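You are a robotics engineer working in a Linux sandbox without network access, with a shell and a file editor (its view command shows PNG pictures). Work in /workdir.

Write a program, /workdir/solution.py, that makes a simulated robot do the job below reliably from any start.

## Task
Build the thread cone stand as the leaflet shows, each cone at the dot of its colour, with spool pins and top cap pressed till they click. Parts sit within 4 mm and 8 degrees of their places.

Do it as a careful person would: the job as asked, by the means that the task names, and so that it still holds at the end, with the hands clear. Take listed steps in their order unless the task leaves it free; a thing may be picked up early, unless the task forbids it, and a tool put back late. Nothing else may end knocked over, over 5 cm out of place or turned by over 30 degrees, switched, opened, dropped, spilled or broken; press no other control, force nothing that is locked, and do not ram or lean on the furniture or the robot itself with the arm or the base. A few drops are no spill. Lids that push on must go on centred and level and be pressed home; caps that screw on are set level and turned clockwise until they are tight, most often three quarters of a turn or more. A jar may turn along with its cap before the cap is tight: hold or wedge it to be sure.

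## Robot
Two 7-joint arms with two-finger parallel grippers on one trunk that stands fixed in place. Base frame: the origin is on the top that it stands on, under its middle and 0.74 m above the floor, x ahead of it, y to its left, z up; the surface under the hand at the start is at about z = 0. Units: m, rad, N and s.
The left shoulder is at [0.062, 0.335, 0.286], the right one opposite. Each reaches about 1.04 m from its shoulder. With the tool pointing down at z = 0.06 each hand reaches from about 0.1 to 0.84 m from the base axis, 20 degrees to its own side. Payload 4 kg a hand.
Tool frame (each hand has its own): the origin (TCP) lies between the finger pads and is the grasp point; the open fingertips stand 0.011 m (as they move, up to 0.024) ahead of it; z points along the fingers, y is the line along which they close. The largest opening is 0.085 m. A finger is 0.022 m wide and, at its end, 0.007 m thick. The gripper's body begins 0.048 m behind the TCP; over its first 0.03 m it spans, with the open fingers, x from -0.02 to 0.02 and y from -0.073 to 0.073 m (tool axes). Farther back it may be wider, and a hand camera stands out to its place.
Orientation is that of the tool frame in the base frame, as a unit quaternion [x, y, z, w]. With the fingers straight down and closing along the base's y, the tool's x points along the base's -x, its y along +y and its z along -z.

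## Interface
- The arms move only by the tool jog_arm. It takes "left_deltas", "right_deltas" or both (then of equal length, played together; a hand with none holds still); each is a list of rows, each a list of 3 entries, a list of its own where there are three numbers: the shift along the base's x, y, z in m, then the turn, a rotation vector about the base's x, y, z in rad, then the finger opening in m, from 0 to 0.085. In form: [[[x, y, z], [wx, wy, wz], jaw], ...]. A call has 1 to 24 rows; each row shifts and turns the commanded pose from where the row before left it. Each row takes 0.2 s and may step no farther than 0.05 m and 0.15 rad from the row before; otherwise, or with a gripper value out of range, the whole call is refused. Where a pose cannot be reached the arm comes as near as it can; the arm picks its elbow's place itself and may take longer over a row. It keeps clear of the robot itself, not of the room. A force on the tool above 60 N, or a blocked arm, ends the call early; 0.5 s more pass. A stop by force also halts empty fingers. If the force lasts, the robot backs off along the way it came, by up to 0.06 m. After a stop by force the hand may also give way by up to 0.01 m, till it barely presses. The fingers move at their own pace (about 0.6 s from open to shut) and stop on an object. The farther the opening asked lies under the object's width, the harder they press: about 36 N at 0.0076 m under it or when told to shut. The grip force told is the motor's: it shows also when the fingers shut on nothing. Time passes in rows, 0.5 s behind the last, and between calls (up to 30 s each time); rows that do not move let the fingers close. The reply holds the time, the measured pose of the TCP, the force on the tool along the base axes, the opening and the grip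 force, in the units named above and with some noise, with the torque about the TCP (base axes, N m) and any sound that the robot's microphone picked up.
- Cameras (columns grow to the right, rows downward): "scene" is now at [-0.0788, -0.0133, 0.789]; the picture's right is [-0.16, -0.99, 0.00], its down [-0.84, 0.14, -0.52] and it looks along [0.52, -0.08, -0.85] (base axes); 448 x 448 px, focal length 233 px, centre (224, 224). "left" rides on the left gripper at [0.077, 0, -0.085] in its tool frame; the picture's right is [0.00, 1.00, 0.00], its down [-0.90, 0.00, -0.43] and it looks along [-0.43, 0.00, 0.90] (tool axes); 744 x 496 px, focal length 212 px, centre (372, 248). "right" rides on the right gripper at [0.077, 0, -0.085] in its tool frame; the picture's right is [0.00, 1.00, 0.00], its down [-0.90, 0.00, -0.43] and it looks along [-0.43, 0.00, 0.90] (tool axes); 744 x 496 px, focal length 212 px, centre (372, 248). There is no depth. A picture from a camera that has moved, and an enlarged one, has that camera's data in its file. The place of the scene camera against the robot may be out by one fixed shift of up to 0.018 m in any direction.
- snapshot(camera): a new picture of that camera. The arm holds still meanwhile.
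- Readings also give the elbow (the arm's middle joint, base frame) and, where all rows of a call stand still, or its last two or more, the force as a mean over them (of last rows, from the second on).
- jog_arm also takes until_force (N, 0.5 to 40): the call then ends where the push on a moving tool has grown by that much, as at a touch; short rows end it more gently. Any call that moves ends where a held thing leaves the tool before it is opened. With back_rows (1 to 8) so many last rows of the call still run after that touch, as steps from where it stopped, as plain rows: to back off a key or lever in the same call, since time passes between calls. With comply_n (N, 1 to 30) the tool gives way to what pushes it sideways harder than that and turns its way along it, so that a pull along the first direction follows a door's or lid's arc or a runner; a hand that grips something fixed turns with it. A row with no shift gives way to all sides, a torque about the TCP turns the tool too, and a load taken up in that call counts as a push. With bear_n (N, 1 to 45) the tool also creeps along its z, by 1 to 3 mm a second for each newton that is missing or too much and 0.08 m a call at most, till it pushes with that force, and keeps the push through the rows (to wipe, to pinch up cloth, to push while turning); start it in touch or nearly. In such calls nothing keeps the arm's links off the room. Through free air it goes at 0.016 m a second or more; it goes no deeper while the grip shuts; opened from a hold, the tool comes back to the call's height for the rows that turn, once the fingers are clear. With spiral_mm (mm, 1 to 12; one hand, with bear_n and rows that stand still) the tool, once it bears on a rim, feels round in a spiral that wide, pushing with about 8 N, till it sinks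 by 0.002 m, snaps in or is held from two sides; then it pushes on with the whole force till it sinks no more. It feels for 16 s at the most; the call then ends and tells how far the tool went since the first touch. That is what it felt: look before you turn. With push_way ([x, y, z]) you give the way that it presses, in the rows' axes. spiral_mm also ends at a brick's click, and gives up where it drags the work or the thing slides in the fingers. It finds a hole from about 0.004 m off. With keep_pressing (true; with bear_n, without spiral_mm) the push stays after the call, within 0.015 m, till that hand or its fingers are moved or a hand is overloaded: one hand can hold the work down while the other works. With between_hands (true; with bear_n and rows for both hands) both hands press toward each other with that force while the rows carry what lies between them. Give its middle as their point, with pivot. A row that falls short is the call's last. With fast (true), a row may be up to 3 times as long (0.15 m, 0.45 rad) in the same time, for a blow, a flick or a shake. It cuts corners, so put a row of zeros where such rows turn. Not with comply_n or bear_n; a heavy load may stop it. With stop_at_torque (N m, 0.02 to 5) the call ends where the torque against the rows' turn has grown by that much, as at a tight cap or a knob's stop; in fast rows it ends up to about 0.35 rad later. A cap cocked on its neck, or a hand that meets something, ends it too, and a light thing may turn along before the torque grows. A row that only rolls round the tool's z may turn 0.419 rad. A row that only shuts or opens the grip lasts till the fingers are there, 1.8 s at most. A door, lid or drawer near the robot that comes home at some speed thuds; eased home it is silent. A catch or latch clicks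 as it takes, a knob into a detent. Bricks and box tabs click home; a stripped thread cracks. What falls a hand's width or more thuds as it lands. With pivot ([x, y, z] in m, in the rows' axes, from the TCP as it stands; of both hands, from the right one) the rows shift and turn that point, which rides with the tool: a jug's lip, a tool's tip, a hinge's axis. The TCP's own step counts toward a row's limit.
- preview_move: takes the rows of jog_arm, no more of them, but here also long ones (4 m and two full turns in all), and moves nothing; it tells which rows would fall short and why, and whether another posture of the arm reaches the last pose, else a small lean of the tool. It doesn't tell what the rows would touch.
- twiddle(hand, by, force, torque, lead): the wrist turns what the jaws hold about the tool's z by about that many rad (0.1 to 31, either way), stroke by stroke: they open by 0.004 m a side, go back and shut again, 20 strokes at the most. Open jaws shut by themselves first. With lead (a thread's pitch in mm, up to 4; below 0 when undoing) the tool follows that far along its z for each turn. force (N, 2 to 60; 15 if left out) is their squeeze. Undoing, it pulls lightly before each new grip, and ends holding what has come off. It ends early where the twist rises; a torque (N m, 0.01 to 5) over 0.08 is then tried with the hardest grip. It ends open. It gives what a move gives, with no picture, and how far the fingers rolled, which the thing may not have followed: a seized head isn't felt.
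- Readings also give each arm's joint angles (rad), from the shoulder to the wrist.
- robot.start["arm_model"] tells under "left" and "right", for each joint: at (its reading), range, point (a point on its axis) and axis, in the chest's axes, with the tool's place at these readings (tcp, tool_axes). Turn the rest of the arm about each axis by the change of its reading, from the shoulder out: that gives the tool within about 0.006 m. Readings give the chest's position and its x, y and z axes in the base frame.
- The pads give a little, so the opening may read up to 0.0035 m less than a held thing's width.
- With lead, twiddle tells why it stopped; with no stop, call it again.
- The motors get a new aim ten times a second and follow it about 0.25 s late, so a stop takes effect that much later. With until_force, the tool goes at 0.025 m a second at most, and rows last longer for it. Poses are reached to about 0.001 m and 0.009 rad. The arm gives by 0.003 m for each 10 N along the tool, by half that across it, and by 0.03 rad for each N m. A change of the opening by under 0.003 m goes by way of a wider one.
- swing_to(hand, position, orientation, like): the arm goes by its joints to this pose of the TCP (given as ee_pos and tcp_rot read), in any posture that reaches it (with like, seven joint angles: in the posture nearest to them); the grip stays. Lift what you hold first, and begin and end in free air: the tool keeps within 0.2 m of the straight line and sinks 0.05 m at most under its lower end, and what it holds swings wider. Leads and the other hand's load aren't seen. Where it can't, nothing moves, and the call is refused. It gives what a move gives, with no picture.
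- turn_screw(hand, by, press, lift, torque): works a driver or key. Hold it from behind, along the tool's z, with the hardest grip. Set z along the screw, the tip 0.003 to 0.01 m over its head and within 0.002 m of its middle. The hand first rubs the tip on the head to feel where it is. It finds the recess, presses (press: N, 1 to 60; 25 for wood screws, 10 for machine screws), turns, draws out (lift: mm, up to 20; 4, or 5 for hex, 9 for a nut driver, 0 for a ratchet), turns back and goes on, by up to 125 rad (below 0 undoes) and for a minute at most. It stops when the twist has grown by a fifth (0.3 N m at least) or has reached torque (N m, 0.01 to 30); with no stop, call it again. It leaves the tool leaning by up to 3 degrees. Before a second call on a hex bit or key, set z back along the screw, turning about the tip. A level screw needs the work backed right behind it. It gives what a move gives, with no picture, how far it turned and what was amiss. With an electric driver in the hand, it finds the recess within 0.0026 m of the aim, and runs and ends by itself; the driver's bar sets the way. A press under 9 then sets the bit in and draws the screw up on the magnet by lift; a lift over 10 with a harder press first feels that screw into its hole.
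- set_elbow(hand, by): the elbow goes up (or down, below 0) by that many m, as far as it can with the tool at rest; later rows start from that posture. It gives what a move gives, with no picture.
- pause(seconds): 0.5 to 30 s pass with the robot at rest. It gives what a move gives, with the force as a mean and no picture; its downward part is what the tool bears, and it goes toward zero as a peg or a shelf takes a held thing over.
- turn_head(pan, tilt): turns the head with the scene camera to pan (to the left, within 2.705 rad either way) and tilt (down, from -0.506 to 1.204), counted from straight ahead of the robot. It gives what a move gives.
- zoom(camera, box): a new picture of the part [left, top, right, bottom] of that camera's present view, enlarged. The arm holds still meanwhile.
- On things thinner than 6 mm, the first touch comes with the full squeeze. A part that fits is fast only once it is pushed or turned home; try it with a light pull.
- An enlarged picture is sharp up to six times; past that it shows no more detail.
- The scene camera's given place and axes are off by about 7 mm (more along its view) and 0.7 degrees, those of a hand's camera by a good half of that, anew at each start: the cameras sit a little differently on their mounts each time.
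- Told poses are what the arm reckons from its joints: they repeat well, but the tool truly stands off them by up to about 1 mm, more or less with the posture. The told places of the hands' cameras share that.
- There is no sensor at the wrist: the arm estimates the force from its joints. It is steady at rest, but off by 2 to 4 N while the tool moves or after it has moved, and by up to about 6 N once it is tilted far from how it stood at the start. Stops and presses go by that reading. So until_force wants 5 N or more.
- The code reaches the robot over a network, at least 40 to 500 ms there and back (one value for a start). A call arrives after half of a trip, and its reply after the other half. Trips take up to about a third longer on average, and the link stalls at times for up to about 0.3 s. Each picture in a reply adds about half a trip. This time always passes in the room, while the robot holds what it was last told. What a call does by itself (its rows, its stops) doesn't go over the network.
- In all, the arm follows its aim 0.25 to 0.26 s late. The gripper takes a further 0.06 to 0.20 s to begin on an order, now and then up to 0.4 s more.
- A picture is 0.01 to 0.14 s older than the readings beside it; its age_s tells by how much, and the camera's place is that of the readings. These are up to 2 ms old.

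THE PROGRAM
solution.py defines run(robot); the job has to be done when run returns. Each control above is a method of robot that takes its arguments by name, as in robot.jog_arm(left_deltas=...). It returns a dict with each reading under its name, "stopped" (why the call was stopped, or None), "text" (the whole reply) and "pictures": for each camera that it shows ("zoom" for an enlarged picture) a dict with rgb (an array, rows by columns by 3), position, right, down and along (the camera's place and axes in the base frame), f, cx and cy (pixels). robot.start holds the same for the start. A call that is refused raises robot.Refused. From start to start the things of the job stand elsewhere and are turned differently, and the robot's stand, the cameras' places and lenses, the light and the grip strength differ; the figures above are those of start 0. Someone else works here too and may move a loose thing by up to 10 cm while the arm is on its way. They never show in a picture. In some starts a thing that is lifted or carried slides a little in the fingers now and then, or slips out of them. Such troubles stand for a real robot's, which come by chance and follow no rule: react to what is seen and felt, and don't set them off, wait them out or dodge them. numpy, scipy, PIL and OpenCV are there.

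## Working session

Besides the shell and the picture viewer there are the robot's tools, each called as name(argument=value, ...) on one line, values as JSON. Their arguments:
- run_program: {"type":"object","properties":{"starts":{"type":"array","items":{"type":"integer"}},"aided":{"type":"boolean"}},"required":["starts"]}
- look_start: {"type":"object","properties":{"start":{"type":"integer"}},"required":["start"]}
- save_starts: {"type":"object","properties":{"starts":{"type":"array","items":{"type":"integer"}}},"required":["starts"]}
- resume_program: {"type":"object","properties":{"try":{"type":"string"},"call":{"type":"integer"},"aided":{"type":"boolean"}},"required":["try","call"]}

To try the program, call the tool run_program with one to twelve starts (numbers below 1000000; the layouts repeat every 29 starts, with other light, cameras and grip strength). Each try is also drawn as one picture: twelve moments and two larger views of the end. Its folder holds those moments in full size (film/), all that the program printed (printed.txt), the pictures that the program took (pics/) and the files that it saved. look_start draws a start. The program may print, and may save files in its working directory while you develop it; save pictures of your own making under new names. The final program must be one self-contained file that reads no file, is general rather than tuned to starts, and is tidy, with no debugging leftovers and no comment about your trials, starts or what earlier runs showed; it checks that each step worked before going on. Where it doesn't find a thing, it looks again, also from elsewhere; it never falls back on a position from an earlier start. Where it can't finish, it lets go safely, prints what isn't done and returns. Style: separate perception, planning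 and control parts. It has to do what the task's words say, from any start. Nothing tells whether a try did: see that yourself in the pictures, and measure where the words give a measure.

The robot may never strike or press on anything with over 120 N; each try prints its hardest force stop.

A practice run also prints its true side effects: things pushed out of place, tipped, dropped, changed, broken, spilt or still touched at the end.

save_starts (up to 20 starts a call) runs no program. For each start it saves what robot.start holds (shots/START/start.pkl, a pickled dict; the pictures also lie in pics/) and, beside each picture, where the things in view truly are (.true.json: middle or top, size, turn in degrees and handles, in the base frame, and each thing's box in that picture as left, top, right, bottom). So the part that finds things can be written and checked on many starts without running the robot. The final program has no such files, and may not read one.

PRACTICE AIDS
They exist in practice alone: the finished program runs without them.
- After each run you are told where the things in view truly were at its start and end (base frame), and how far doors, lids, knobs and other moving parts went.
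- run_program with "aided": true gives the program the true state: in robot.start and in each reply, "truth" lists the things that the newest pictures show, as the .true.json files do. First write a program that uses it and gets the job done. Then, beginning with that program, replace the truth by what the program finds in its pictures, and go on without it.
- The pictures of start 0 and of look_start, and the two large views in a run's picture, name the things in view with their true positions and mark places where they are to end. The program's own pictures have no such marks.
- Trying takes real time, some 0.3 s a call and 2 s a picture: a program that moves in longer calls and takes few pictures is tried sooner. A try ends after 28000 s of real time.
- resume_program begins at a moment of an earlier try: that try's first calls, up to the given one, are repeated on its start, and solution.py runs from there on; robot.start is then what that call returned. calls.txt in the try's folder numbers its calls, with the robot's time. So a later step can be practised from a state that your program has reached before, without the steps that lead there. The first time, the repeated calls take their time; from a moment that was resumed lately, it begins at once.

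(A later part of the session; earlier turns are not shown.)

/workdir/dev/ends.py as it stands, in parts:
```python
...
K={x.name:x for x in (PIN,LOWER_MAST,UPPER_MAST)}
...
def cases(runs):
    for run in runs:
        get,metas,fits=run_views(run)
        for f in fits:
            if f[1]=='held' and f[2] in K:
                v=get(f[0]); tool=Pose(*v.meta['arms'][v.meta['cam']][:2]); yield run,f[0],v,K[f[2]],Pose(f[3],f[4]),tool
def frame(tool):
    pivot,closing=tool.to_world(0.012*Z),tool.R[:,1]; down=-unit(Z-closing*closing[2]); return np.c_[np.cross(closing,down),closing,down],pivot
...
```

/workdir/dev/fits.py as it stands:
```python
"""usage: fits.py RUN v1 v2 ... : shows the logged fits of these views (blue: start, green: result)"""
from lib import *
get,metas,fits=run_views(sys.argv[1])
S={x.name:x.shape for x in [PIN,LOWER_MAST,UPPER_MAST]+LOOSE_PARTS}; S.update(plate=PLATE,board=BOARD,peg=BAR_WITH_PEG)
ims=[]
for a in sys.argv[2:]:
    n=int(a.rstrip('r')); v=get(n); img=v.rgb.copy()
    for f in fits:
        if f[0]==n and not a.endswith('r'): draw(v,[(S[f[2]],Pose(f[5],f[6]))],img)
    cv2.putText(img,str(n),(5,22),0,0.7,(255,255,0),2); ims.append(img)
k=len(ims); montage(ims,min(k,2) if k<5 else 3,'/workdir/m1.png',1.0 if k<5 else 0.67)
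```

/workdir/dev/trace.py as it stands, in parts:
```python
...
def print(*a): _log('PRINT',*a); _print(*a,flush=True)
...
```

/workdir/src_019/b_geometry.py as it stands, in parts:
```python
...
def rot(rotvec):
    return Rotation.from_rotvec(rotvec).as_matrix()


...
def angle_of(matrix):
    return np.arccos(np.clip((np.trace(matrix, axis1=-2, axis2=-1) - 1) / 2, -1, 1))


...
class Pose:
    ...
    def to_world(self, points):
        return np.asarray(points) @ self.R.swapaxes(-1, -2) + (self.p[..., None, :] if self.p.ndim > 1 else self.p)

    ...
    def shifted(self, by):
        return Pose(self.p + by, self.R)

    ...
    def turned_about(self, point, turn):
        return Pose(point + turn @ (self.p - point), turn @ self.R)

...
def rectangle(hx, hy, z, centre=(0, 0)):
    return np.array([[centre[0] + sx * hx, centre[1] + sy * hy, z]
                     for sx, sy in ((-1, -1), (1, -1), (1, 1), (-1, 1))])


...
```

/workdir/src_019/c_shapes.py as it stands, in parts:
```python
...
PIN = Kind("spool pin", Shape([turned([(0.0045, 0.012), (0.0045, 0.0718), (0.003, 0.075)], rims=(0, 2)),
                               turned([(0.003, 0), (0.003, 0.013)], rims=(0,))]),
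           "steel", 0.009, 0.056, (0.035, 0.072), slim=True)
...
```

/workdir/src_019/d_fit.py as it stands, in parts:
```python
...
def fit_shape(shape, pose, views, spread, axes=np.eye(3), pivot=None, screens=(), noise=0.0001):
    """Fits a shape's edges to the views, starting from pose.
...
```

View /workdir/m1.png

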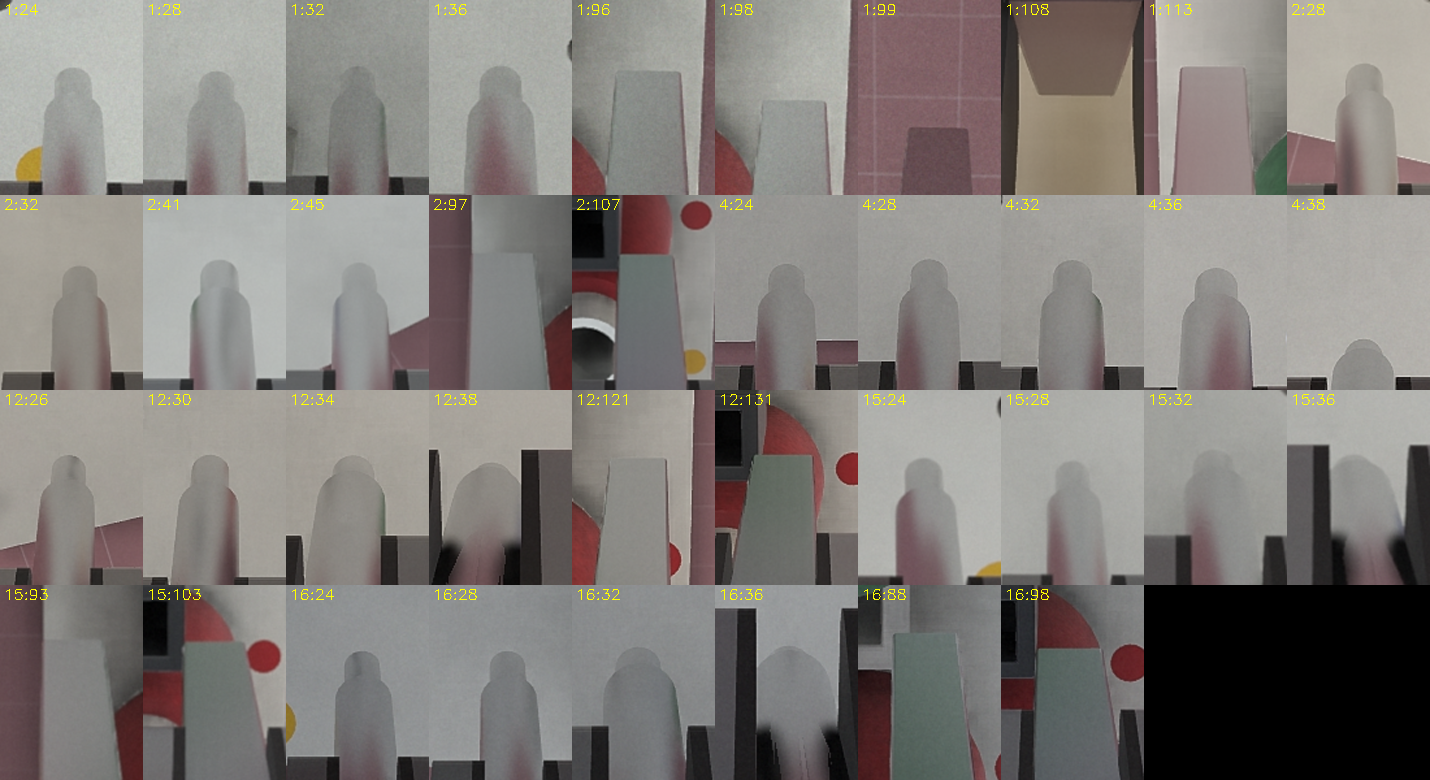

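```bash
cd /workdir/dev && for s in 1 2 4 12 15 16; do echo -n "$s: "; grep -h "gauge" ../runs/019_start$s/log.txt | awk '{printf "%s ", $4}'; echo -n " | 2nd pushes: "; grep -c "feel 10" ../runs/019_start$s/log.txt; done
cat > ends2.py <<'EOF'
from ends import *
def variant(kind,name):
    s=copy.copy(kind.shape)
    if name=='B': return s
    s.walls=[]; s.lines=[(a,b) for a,b in s.lines if abs(a[2]-b[2])<1e-6]
    if name=='C':
        if kind is PIN: s.walls=[((0.003,0),(0.003,0.012)),((0.0045,0.012),(0.0045,0.022))]
        else: s.lines+=[(a,a+0.008*Z) for a in rectangle(0.0058,0.0058,0)]
    return s
V={(k,n):variant(k,n) for k in K.values() for n in 'ABC'}
def fit2(v,kind,pose,tool,name):
    axes,pivot=frame(tool)
    a=fit_shape(kind.shape,pose,[v],[0,0.0004,0,0.003,0,0.006*(not kind.round)],axes,pivot).pose
    top=a.to_world(kind.shape.height*Z)
    tilts=np.arange(-0.15,0.151,0.02)
    fits=[fit_shape(V[kind,name],a.turned_about(top,rot(t*axes[:,1])),[v],[0.002,0,0,0,0.03,0],axes,a.p) for t in tilts]
    return max(fits,key=lambda f:f.support-0.3*angle_of(f.pose.R@pose.R.T))
if __name__=='__main__':
    rng=np.random.default_rng(0)
    for run,n,v,kind,pose,tool in cases(sys.argv[1:]):
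        axes,pivot=frame(tool); ends=lambda P:(P.to_world([0*Z,kind.shape.height*Z])-pose.to_world([0*Z,kind.shape.height*Z]))@axes[:,0]*1000
        P=[pose.turned_about(pivot,rot(axes[:,1]*rng.normal()*0.04)).shifted(axes[:,0]*rng.normal()*0.0015) for _ in range(2)]
        o=''
        for name in 'ABC':
            t=time.time(); f=fit2(v,kind,pose,tool,name); t=time.time()-t; e=ends(f.pose); sp=max(abs(ends(fit2(v,kind,p,tool,name).pose)[0]-e[0]) for p in P)
            o+=f' {name} {e[0]:.1f} {e[1]:.1f} s{f.support*100:.0f}'+(f' U{sp:.0f}' if sp>0.7 else '')
        print(run[9:],n,kind.name[:3],o)
    print(t)
EOF
export OMP_NUM_THREADS=1; (timeout 500 python3 ends2.py 019_start1 019_start2 019_start4 > /tmp/s1.txt 2>&1 & timeout 500 python3 ends2.py 019_start12 019_start15 019_start16 > /tmp/s2.txt 2>&1; wait); cat /tmp/s1.txt /tmp/s2.txt | sed 's/  */ /g'
```

```text
1: -0.1 0.1 0.1 0.5 2.5 -0.4 -0.1 -0.8  | 2nd pushes: 30
2: 1.1 -0.1 -0.2 0.2 0.9 0.3  | 2nd pushes: 7
4: 0.9 0.2 0.6 3.7 -1.8 0.6 -0.4  | 2nd pushes: 24
12: 0.3 0.2 0.3 0.5 0.3 1.9  | 2nd pushes: 2
15: 0.1 0.4 0.0 -0.6 -0.3 0.0  | 2nd pushes: 3
16: -0.1 0.1 0.6 -0.2 0.1 0.3  | 2nd pushes: 0
1 24 spo A -0.7 -0.3 s66 B -0.8 -0.4 s69 C -0.7 -0.3 s67
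1 28 spo A -1.3 -0.7 s58 B -1.3 -0.8 s65 C -1.3 -0.7 s57
1 32 spo A -0.1 0.4 s52 B -0.1 0.2 s63 C -0.1 0.2 s53
1 36 spo A -1.0 -0.3 s66 B -1.0 -0.3 s69 C -1.0 -0.3 s69
1 96 low A -3.4 -2.5 s62 B 0.3 -2.3 s58 U4 C -3.4 -2.5 s55
1 98 low A -9.1 -1.6 s69 B -9.1 -1.5 s57 C -9.1 -1.6 s54
1 99 low A -9.0 -1.4 s65 B -0.6 -1.1 s39 U8 C -8.1 -1.4 s55 U1
1 108 low A 5.9 0.6 s72 U24 B 12.9 0.6 s51 U7 C 5.9 0.6 s72
1 113 low A -2.8 -2.2 s59 B -2.6 -2.1 s58 U4 C -2.7 -2.2 s56
1 115 low A -15.0 -1.2 s53 U3 B -2.3 -0.9 s36 U17 C -15.0 -1.2 s44
1 116 low A 8.6 -0.7 s63 U2 B -14.7 -0.7 s56 U6 C 10.3 -0.4 s58 U1
1 117 low A 2.4 0.4 s77 U1 B -14.8 1.0 s40 U16 C 13.5 2.0 s61 U2
2 28 spo A 0.1 0.8 s57 B 0.1 0.7 s61 C -0.1 0.7 s60
2 32 spo A -1.2 -0.0 s60 B -1.2 -0.1 s63 C -1.2 -0.2 s65
2 41 spo A -0.5 -0.3 s71 B -0.4 -0.1 s58 C -0.5 -0.3 s73
2 45 spo A -0.7 0.3 s45 B -0.5 0.3 s49 C -0.5 0.3 s51
2 97 low A -0.8 0.0 s64 U4 B -0.8 -0.0 s78 U2 C -2.9 0.0 s66 U6
2 107 upp A -0.1 -0.3 s68 B -0.1 -0.2 s68 C -0.0 -0.2 s71
4 24 spo A -1.0 -0.5 s59 B -0.8 -0.4 s64 C -0.8 -0.4 s61
4 28 spo A 0.0 0.3 s69 B 0.0 0.1 s68 C 0.0 0.3 s68
4 32 spo A -0.5 -0.3 s70 B -0.3 -0.1 s73 C -0.3 -0.0 s72
4 36 spo A -2.1 0.5 s62 B -2.1 0.6 s74 C -2.0 0.7 s68
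4 38 spo A -12.2 -1.7 s30 B -12.3 -1.7 s49 U1 C -12.2 -1.7 s41 U1
4 39 spo A -12.3 -1.9 s30 U16 B -12.3 -1.9 s49 U2 C -12.3 -1.9 s40 U2
4 40 spo A -12.3 -1.9 s31 U2 B -12.3 -1.9 s50 U2 C -12.3 -1.9 s41 U1
4 41 spo A -12.2 -1.8 s30 U2 B -12.2 -1.8 s49 U2 C -12.2 -1.8 s39 U1
4 42 spo A -11.9 -4.5 s21 U1 B -10.9 -4.5 s39 U1 C -11.9 -4.4 s29 U2
4 48 spo A 1.3 2.2 s30 U2 B 1.4 1.3 s61 U1 C 1.6 0.8 s41 U2
4 50 spo A -1.2 2.4 s36 B -0.8 0.8 s55 C -0.8 0.8 s51
0.2054305076599121
12 26 spo A 0.2 0.6 s45 B 0.1 0.6 s54 C 0.1 0.4 s50
12 30 spo A -0.2 0.1 s72 B -0.2 -0.0 s60 C -0.2 -0.0 s75
12 34 spo A -0.5 0.8 s69 U3 B -0.5 0.7 s52 U15 C -0.5 0.8 s72 U3
12 38 spo A -0.0 -0.1 s23 U1 B -6.9 1.0 s39 C 0.0 -0.1 s31
12 121 low A -2.5 -1.4 s63 B -2.4 -1.4 s72 C -5.0 -1.7 s64 U3
12 131 upp A -1.7 -1.0 s82 B -1.6 -1.0 s75 U5 C -1.7 -0.9 s83
15 24 spo A -1.0 -0.7 s54 B -1.0 0.2 s53 C -1.0 -0.7 s61
15 28 spo A -1.2 -0.3 s50 B -0.8 -5.7 s46 C -1.1 -0.3 s48
15 32 spo A 0.3 0.6 s25 B 0.3 0.4 s32 U9 C 0.3 0.6 s19
15 36 spo A -0.2 0.5 s49 U1 B -10.4 0.4 s60 U16 C -0.2 0.5 s49 U5
15 93 low A -3.7 0.3 s61 U6 B 2.2 -0.1 s74 C 0.3 -0.2 s67
15 103 upp A 0.1 -0.0 s70 B -0.1 -0.3 s73 C 0.1 -0.0 s67
16 24 spo A -0.2 0.6 s76 B -0.2 0.4 s60 C -0.2 0.5 s77
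16 28 spo A -0.2 0.5 s71 B -0.2 0.5 s59 C -0.2 0.5 s76
16 32 spo A -0.2 0.2 s65 B -0.2 0.2 s62 U3 C -0.2 0.2 s67 U4
16 36 spo A -10.2 0.1 s33 U3 B -6.7 -0.0 s60 C -0.2 -0.1 s45
16 88 low A 1.1 0.7 s63 B 1.1 0.2 s71 C 1.1 0.7 s64
16 98 upp A -1.8 -2.1 s77 B -1.8 -2.1 s58 C -2.0 -2.3 s72
0.2205066680908203
```

```bash
cd /workdir/dev && cat > ends3.py <<'EOF'
from ends2 import *
def fit3(v,kind,pose,tool,name,tip=0.015):
    axes,pivot=frame(tool)
    a=fit_shape(kind.shape,pose,[v],[0,0.0004,0,0.003,0,0.006*(not kind.round)],axes,pivot).pose
    return fit_shape(V[kind,name],a,[v],[0.002,0,0.0002,0,tip,0],axes,pivot)
rng=np.random.default_rng(0)
for run,n,v,kind,pose,tool in cases(sys.argv[1:]):
    if run=='019_start4' and n>36 or run=='019_start1' and n>96: continue
    axes,pivot=frame(tool); ends=lambda P:(P.to_world([0*Z,kind.shape.height*Z])-pose.to_world([0*Z,kind.shape.height*Z]))@axes[:,0]*1000
    P=[pose.turned_about(pivot,rot(axes[:,1]*rng.normal()*0.012)).shifted(axes[:,0]*rng.normal()*0.0012) for _ in range(4)]
    o=''
    for name in 'ABC':
        f=fit3(v,kind,pose,tool,name); e=ends(f.pose); sp=max(abs(ends(fit3(v,kind,p,tool,name).pose)[0]-e[0]) for p in P)
        o+=f' {name} {e[0]:.1f} {e[1]:.1f} s{f.support*100:.0f}'+(f' U{sp:.1f}' if sp>0.7 else '')
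    if 'U' in o or np.abs(e).max()>1.3 or f.support<0.4: print(run[2:],n,kind.name[:3],o)
EOF
export OMP_NUM_THREADS=1; (timeout 500 python3 ends3.py 019_start1 019_start2 019_start4 017_start0 017_start3 017_start11 > /tmp/s1.txt 2>&1 & timeout 500 python3 ends3.py 019_start12 019_start15 019_start16 017_start12 017_start13 017_start17 > /tmp/s2.txt 2>&1; wait); cat /tmp/s1.txt /tmp/s2.txt | sed 's/  */ /g'; python3 odd.py 019_start12 | cut -c1-140; python3 odd.py 019_start15 | cut -c1-200;  python3 odd.py 019_start2 | cut -c1-140; python3 odd.py 019_start16 | cut -c1-140
```

```text
9_start1 96 low A -3.4 -2.5 s62 B 0.0 -2.2 s59 C -3.4 -2.4 s54
9_start2 32 spo A -1.2 -0.0 s60 U5.8 B -1.2 -0.1 s63 U2.7 C -1.2 -0.1 s65 U2.6
9_start4 36 spo A -2.0 0.7 s61 U4.2 B -2.0 0.7 s73 C -2.0 0.7 s68 U1.3
7_start0 36 spo A -1.4 -0.9 s58 B -1.3 -0.8 s62 C -1.3 -0.9 s65
7_start0 89 low A -1.2 -0.7 s74 B -1.0 -0.2 s74 C -1.2 -0.5 s68 U2.1
7_start3 88 low A -1.5 -0.9 s74 B -1.4 -0.8 s66 C -1.5 -0.9 s69
7_start11 24 spo A 0.2 0.7 s77 U3.4 B 0.2 0.7 s78 U2.2 C 0.2 0.7 s79 U5.2
7_start11 109 low A 1.7 -0.3 s70 B 1.7 -0.3 s64 U7.4 C 1.7 -0.4 s52 U5.4
7_start11 110 low A -1.3 0.7 s67 U7.8 B 3.2 0.6 s59 U1.3 C -1.3 0.6 s50 U7.8
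7_start11 111 low A -2.6 0.4 s64 B 2.8 0.4 s59 U5.4 C -2.6 0.4 s49
7_start11 112 low A 0.6 -0.3 s73 U5.4 B 0.7 -0.2 s62 C 0.6 -0.3 s53 U5.4
7_start11 113 low A -1.8 0.8 s70 B -1.5 1.0 s57 U3.0 C -1.8 0.8 s51
7_start11 114 low A -0.9 0.4 s59 B -0.5 0.6 s55 U5.5 C -0.9 0.4 s43
7_start11 115 low A 4.0 0.4 s62 B 4.0 0.3 s54 U3.6 C 4.0 0.4 s55
7_start11 118 low A -2.6 -0.3 s72 B 0.9 -0.3 s60 C -2.6 -0.3 s57 U3.4
7_start11 119 low A 0.3 0.3 s73 U4.4 B 0.4 0.4 s71 U2.0 C 0.3 0.3 s60 U4.3
7_start11 120 low A 4.2 0.6 s77 U6.8 B 4.1 0.5 s66 U2.0 C 4.2 0.6 s57 U6.8
7_start11 121 low A -1.0 0.0 s66 U4.5 B 3.4 0.0 s63 U3.8 C 3.5 0.0 s52 U4.3
7_start11 122 low A 4.6 0.9 s83 B 4.5 0.9 s44 U6.5 C 4.6 0.9 s64 U7.9
7_start11 127 low A 0.4 -0.7 s61 B 0.4 -1.4 s53 U3.5 C 0.4 -0.8 s56
9_start12 38 spo A -0.2 -0.1 s23 B 4.6 3.9 s35 U7.0 C -0.0 -0.1 s31
9_start12 121 low A -2.5 -2.3 s67 B -2.3 -1.9 s72 C -2.4 -2.2 s63
9_start12 131 upp A -1.6 -0.9 s82 B -1.7 -0.8 s74 U5.4 C -1.7 -0.9 s83
9_start15 24 spo A -0.9 -0.6 s54 B -0.9 -0.2 s53 U4.8 C -1.0 -0.6 s61
9_start15 32 spo A 0.3 0.6 s25 U2.9 B 0.3 0.4 s32 U1.8 C 0.4 0.6 s19 U2.8
9_start15 36 spo A -0.2 0.5 s50 U1.2 B -0.2 0.5 s54 U5.0 C -0.1 0.5 s49 U5.4
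9_start15 93 low A 0.2 -0.3 s62 B 0.5 -0.1 s73 U1.8 C 0.2 -0.3 s67
9_start16 32 spo A -0.2 0.2 s65 B -0.2 0.2 s62 U2.1 C -0.2 0.2 s67 U2.2
9_start16 36 spo A 0.4 -0.1 s28 B 0.2 -0.1 s55 U2.1 C 0.8 -0.1 s44 U3.7
9_start16 98 upp A -1.8 -2.0 s77 B -1.8 -2.0 s59 C -1.9 -2.1 s69
7_start12 32 spo A -0.1 0.5 s65 U2.6 B -0.1 0.5 s49 U1.5 C -0.1 0.5 s65 U2.6
7_start12 36 spo A -0.1 -0.2 s65 U0.9 B -0.2 -0.2 s40 U6.1 C -0.2 -0.2 s54 U1.0
7_start12 38 spo A 1.4 -0.5 s17 U5.2 B 1.0 -0.3 s29 U4.6 C 1.4 -0.3 s33 U5.0
7_start12 39 spo A 1.1 -0.6 s17 U5.1 B 0.5 -0.6 s28 U4.5 C 1.0 -0.6 s32 U5.1
7_start12 40 spo A -4.0 -0.6 s28 U5.9 B 0.5 -0.6 s26 U1.4 C 0.9 -0.6 s31 U4.9
7_start12 41 spo A -3.9 -0.6 s27 U7.4 B 1.8 0.6 s27 U1.8 C 3.0 0.6 s28 U6.9
7_start13 32 spo A -0.5 0.1 s54 B -0.6 0.1 s49 U2.6 C -0.5 0.1 s48 U1.6
7_start13 106 low A 0.3 0.3 s64 B 0.4 0.4 s61 U2.6 C 0.3 0.3 s58
7_start17 34 spo A -0.2 0.0 s57 B -0.1 0.0 s43 U2.3 C 2.0 0.0 s32 U2.2
7_start17 38 spo A -0.4 -0.3 s77 U2.4 B -0.4 -0.3 s77 U2.4 C -0.4 -0.3 s77 U2.4
7_start17 127 low A 1.2 1.6 s49 B -0.6 1.6 s58 U3.2 C 1.2 1.6 s49 U5.6
7_start17 139 upp A 4.6 0.7 s51 U3.4 B 1.1 0.5 s56 U2.6 C 4.6 0.7 s51 U3.4
##### 019_start12
  [73s c52] survey cpu 19.1 board [0.5706 0.0054 0. ] 0.009 scene [1.9 -36.6 -1.6] ['yellow cone', 'red cone', 'green cone', 'blue cone']
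[166s c97] == STEP spool pin 0.048
  [199s c116] feel 10 True [1.4 0.5 3.6] F [-1.8, 0.7, -1.0]
[206s c121] == STEP spool pin 0.118
  [237s c139] feel 10 True [0.9 0.4 3.8] F [-3.2, 1.4, 1.5]
[345s c204] == STEP cone holder 0.118
  [378s c220] set_down left
  [464s c267] set_down right
  [499s c287] set_down right
  [510s c292] feel 6 True [0.6 -0.1 4.8] F [-1.5, 1.1, -0.7]
[553s c317] == STEP red cone -0.048
  [586s c342] PRINT Trouble: the seat of the red cone was not made out.
[588s c345] == STEP red cone -0.048
  [601s c358] set_down right
  [616s c365] PRINT Trouble: the seat of the red cone was not made out.
[620s c368] == STEP red cone -0.048
  [643s c383] held v105 d [1.3 -0.3 5.4] rot [-0.1 0.2 -0. ] sup 0.81
[752s c448] == STEP mast joiner 0
  [774s c463] held v127 d [-1. -0.9 3.3] rot [-0.1 0.4 0.1] sup 0.81
[783s c468] == STEP upper mast 0
  [803s c479] touch_down 1.9 gauge
[846s c508] == STEP top cap 0
  [870s c523] held v143 d [0.1 -0.7 1.2] rot [0. 1.6 0.1] sup 0.66
[882s c530] == REVIEW
  [893s c536] PRINT The stand is built.
  [893s c536] end, cpu 103
##### 019_start15
  [58s c48] survey cpu 14.2 board [0.5707 0.0056 0. ] 0.007 scene [1.4 -31.1 -10.8] ['yellow cone', 'red cone', 'green cone', 'blue cone']
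[137s c92] == STEP spool pin 0.048
  [159s c107] held v32 d [0.4 -0.2 0.1] rot [-0.1 -0.2 -0. ] sup 0.35
  [166s c110] feel 10 True [0.2 -0.1 2.7] F [1.4, -0.4, 0.8]
[173s c116] == STEP spool pin 0.118
  [203s c134] feel 10 True [0.2 0.3 3.6] F [-1.5, 0.9, -0.4]
[271s c179] == STEP cone holder 0.048
  [294s c194] fit sight_in spool pin v54 d [-0.2 -0. 0. ] rot [-0.1 0. -0. ] sup 0.32 shown 0.59
[375s c243] == STEP red cone -0.048
  [392s c251] PRINT Trouble: the right arm did not get through: it fell short.
[392s c251] == STEP red cone -0.048
  [418s c263] set_down left
[574s c362] == STEP mast joiner 0
  [604s c381] feel 10 False [-0. 0.1 -1.4] F [-1.1, 0.1, 6.3]
[704s c446] == REVIEW
  [713s c452] PRINT The stand is built.
  [713s c452] end, cpu 80
##### 019_start2
  [72s c61] survey cpu 20.5 board [0.3548 -0.0211 0. ] -1.553 scene [-10.9 31.5 10. ] ['yellow cone', 'red cone', 'green cone', 'blue cone']
[158s c107] == STEP spool pin 0.048
  [162s c110] forget guide bar(0.185,0.082,0.011 T0 r0.73)
  [162s c110] take False width 0.0292 q [0.4 0.5 -0.2 1.7 0.1 0.9 -2.2]
  [179s c118] view_of [0.17 0.1 0.01] v35
   [0.13 0.18 0.01] v36   [0.29 0.1 0.03] v37   [0.33 0.1 0.03] v38[218s c150] == STEP spool pin 0.118
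  [246s c170] feel 10 True [-0.4 -0.5 2.9] F [-0.1, -1.4, -2.3]
[309s c215] == STEP cone holder 0.048
  [358s c244] feel 10 True [0. -1.3 -0.1] F [-0.9, -4.7, 2.2]
[558s c374] == STEP mast joiner 0
  [582s c392] feel 10 False [-0.9 -0.2 -2.2] F [-0.4, 2.9, 5.3]
[656s c441] == STEP top cap 0
  [682s c459] feel 10 True [0.5 -0. 6.6] F [-2.3, -1.8, 1.9]
  [682s c460] held v120 d [-0.5 -0.3 2.9] rot [0. -1. 0.2] sup 0.60
  [688s c463] feel 6 True [1.9 0.4 6.6] F [-2.5, -1.4, 1.4]
  [689s c464] feel 10 True [2.4 0.9 6.5] F [-2.9, -1.7, 2.3]
  [694s c468] feel 6 True [1.1 0.9 6.6] F [-2.7, -4.1, 2.4]
  [696s c469] feel 10 True [1.3 0.8 6.3] F [-2.3, -2.5, 0.6]
  [701s c473] feel 6 True [-0.6 0.8 6.1] F [-2.8, -1.2, 1.0]
  [703s c474] feel 10 True [-0.4 1.3 5.9] F [-1.9, -1.4, 1.1]
  [709s c478] feel 6 True [-1.1 -0.6 0.2] F [-4.5, -3.3, 1.9]
  [712s c479] feel 24 True [0.5 0.2 13.2] F [-4.4, -3.0, 3.7]
[714s c482] == REVIEW
  [724s c489] PRINT The stand is built.
  [724s c489] end, cpu 86
##### 019_start16
  [75s c48] survey cpu 12.1 board [0.5694 0.0058 0. ] -0.007 scene [-8.9 -26.9 -14.6] ['yellow cone', 'red cone', 'green cone', 'blue cone']
[788s c412] == REVIEW
  [802s c419] PRINT The stand is built.
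  [802s c419] end, cpu 75
```

```bash
cd /workdir/dev && awk '/== STEP red cone/{f=1} /== STEP green/{f=0} f' ../runs/019_start12/log.txt | sed 's/  */ /g' | cut -c1-170 | head -44; awk '/== STEP red cone/{f=1} /== STEP green/{f=0} f' ../runs/019_start15/log.txt | sed 's/  */ /g' | cut -c1-220 | head -14; awk '/== STEP top cap/{f=1} f' ../runs/019_start2/log.txt | sed 's/  */ /g' | cut -c1-170 | head -14; python3 fits.py 019_start2 119 120; cp ../m1.png ../m2.png;  python3 fits.py 019_start12 90 91 96 97
```

```text
[553s c317] == STEP red cone -0.048
[553s c317] choose red cone(0.867,0.046,0.062 T0 r0.80) right cost 2.8 pitch -45 tooltilt 45 open 0.068 hold [10.1 0. 93.1] cpu 0.9
[553s c317] look right [0.867 0.046 0.06 ]
[558s c321] inspected v87 red cone(0.867,0.046,0.062 T0 r0.84) cpu 0.3
[558s c321] choose red cone(0.867,0.046,0.062 T0 r0.84) insp right cost 2.8 pitch -45 tooltilt 45 open 0.068 hold [10.1 0. 93.1] cpu 0.9
[563s c325] fit refit yellow cone v89 d [-0.7 -0.2 -0.3] rot [-0. 0.2 0. ] sup 0.74 shown 0.68
[572s c329] take True width 0.0468 q [ 0.3 1.2 -0.1 0.8 -0.5 0.6 0.8]
[576s c332] held v90 d [-0.2 0.3 -0.1] rot [-0.1 -0.7 -0.1] sup 0.82
[576s c332] fit sight_in spool pin v90 d [0. 0. 0.] rot [0. 0. 0.] sup 0.00 shown 0.00
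[579s c335] held v91 d [-0.3 0.1 0. ] rot [-0.1 -0.7 -0.1] sup 0.83
[579s c335] fit sight_in spool pin v91 d [0. 0. 0.] rot [0. 0. 0.] sup 0.00 shown 0.00
[581s c338] held v92 d [-0.3 0.2 0. ] rot [-0.1 -0.7 -0.1] sup 0.82
[581s c338] fit sight_in spool pin v92 d [0. 0. 0.] rot [0. 0. 0.] sup 0.00 shown 0.00
[584s c341] held v93 d [-0.2 0.2 0.3] rot [-0.1 -0.7 -0.1] sup 0.82
[584s c341] fit sight_in spool pin v93 d [0. 0. 0.] rot [0. 0. 0.] sup 0.00 shown 0.00
[586s c342] PRINT Trouble: the seat of the red cone was not made out.
[586s c342] look right [ 0.57 -0.023 0.024]
[588s c345] fit check_plate plate v94 d [-0.7 0.3 -0. ] rot [0. 0. 0.] sup 0.94 shown 0.77
[588s c345] fit check_plate plate v94 d [ 0. 0. -0.] rot [ 0. 0. -0.] sup 0.94 shown 0.77
[588s c345] == STEP red cone -0.048
[592s c348] held v95 d [-0.2 0.2 -0. ] rot [-0.1 -0.6 -0.1] sup 0.82
[592s c348] fit sight_in spool pin v95 d [0. 0. 0.] rot [0. 0. 0.] sup 0.00 shown 0.00
[594s c351] held v96 d [-0.1 0.2 -0.1] rot [-0.1 -0.7 -0.1] sup 0.82
[594s c351] fit sight_in spool pin v96 d [0. 0. 0.] rot [0. 0. 0.] sup 0.00 shown 0.00
[597s c354] held v97 d [-0.1 0.1 0.1] rot [-0.1 -0.7 -0.1] sup 0.82
[597s c354] fit sight_in spool pin v97 d [0. 0. 0.] rot [0. 0. 0.] sup 0.00 shown 0.00
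[599s c357] held v98 d [-0. 0.1 0.2] rot [-0.1 -0.7 -0.1] sup 0.83
[599s c357] fit sight_in spool pin v98 d [0. 0. 0.] rot [0. 0. 0.] sup 0.00 shown 0.00
[601s c358] set_down right
[607s c361] held v99 d [-0.2 -0.8 -0. ] rot [-0.1 -0.5 -0.1] sup 0.89
[613s c363] feel 6 True [0.2 0.2 5.2] F [-3.7, -0.7, 1.3]
[613s c363] touch_down 0.2 
[616s c365] PRINT Trouble: the seat of the red cone was not made out.
[616s c365] look right [ 0.57 -0.023 0.024]
[620s c368] fit check_plate plate v100 d [-0.7 0.4 -0. ] rot [ 0. 0. -0.] sup 0.97 shown 0.74
[620s c368] fit check_plate plate v100 d [-0. -0. 0.] rot [0. 0. 0.] sup 0.97 shown 0.74
[620s c368] == STEP red cone -0.048
[620s c368] choose red cone(0.610,-0.390,0.056 T0 r1.00) right cost 0.0 pitch 0 tooltilt 0 open 0.068 hold [ 0. 0. 92.3] cpu 0.9
[620s c368] look right [ 0.61 -0.39 0.054]
[625s c372] inspected v102 red cone(0.610,-0.390,0.056 T0 r0.85) cpu 0.3
[625s c372] choose red cone(0.610,-0.390,0.056 T0 r0.85) insp right cost 0.0 pitch 0 tooltilt 0 open 0.068 hold [ 0. 0. 92.3] cpu 0.9
[629s c376] fit refit yellow cone v104 d [-0.3 -0. 0.1] rot [0. 0. 0.] sup 0.85 shown 1.00
[638s c380] take True width 0.0456 q [ 0. 0.7 0.2 1.4 -0.1 1. 1.3]
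[643s c383] held v105 d [ 1.3 -0.3 5.4] rot [-0.1 0.2 -0. ] sup 0.81
[375s c243] == STEP red cone -0.048
[375s c243] choose red cone(0.949,0.038,0.056 T0 r0.71) right cost 5.2 pitch -55 tooltilt 55 open 0.068 hold [14.7 0. 93.3] cpu 0.4
[375s c243] look right [0.949 0.038 0.054]
[381s c247] inspected v69 red cone(0.937,0.034,0.059 T7 r0.81) cpu 0.8
[381s c247] choose red cone(0.937,0.034,0.059 T7 r0.81) insp right cost 5.9 pitch 70 tooltilt 63 open 0.068 hold [-16.9 0. 89.2] cpu 0.4
[392s c251] PRINT Trouble: the right arm did not get through: it fell short.
[392s c251] == STEP red cone -0.048
[392s c251] choose red cone(0.937,0.034,0.059 T7 r0.81) insp left cost 6.5 pitch -55 tooltilt 48 open 0.068 hold [ 7.6 0. 88.3] STAGE cpu 1.9
[392s c251] park right
[409s c259] fit refit yellow cone v71 d [ 0.6 -0.3 0.1] rot [ 0.1 0.2 -0. ] sup 0.83 shown 1.00
[418s c263] take True width 0.0475 q [ 0.4 1.2 0.1 0.7 -0.1 0.4 -0. ]
[418s c263] set_down left
[425s c267] held v72 d [-0.5 0.3 -0.7] rot [-0.3 -0.4 -0.4] sup 0.90
[430s c269] feel 6 True [ 0.2 -0. 5.5] F [0.7, -1.7, 2.2]
[656s c441] == STEP top cap 0
[656s c441] choose top cap(0.186,-0.300,0.017 T90 r0.78) right cost 3.9 pitch -45 tooltilt 45 open 0.042 hold [16.2 0. 26.2] cpu 1.0
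[656s c441] look right [ 0.189 -0.301 0.017]
[660s c445] inspected v116 top cap(0.185,-0.301,0.016 T0 r0.69) cpu 0.2
[660s c445] choose top cap(0.185,-0.301,0.016 T0 r0.69) insp right cost 2.4 pitch 35 tooltilt 35 open 0.042 hold [-13.2 0. 28.8] cpu 0.7
[664s c449] fit refit top cap v118 d [-1. 0.5 -0.3] rot [-0. 0. 0.] sup 0.58 shown 0.65
[671s c453] take True width 0.022 q [-0.1 0.6 -0.1 2.3 -0.1 0.8 -0.1]
[676s c456] held v119 d [-0.3 -0.2 1.9] rot [-0. -0.8 0. ] sup 0.57
[676s c456] fit sight_in peg v119 d [0.4 0.2 0. ] rot [-0.4 -0. 0.1] sup 0.73 shown 0.29
[681s c458] feel 6 True [ 0.3 -0.3 6.7] F [-2.7, -2.3, 1.7]
[682s c459] feel 10 True [ 0.5 -0. 6.6] F [-2.3, -1.8, 1.9]
[682s c459] touch_down 6.6 
[682s c460] held v120 d [-0.5 -0.3 2.9] rot [ 0. -1. 0.2] sup 0.60
[688s c463] feel 6 True [1.9 0.4 6.6] F [-2.5, -1.4, 1.4]
```

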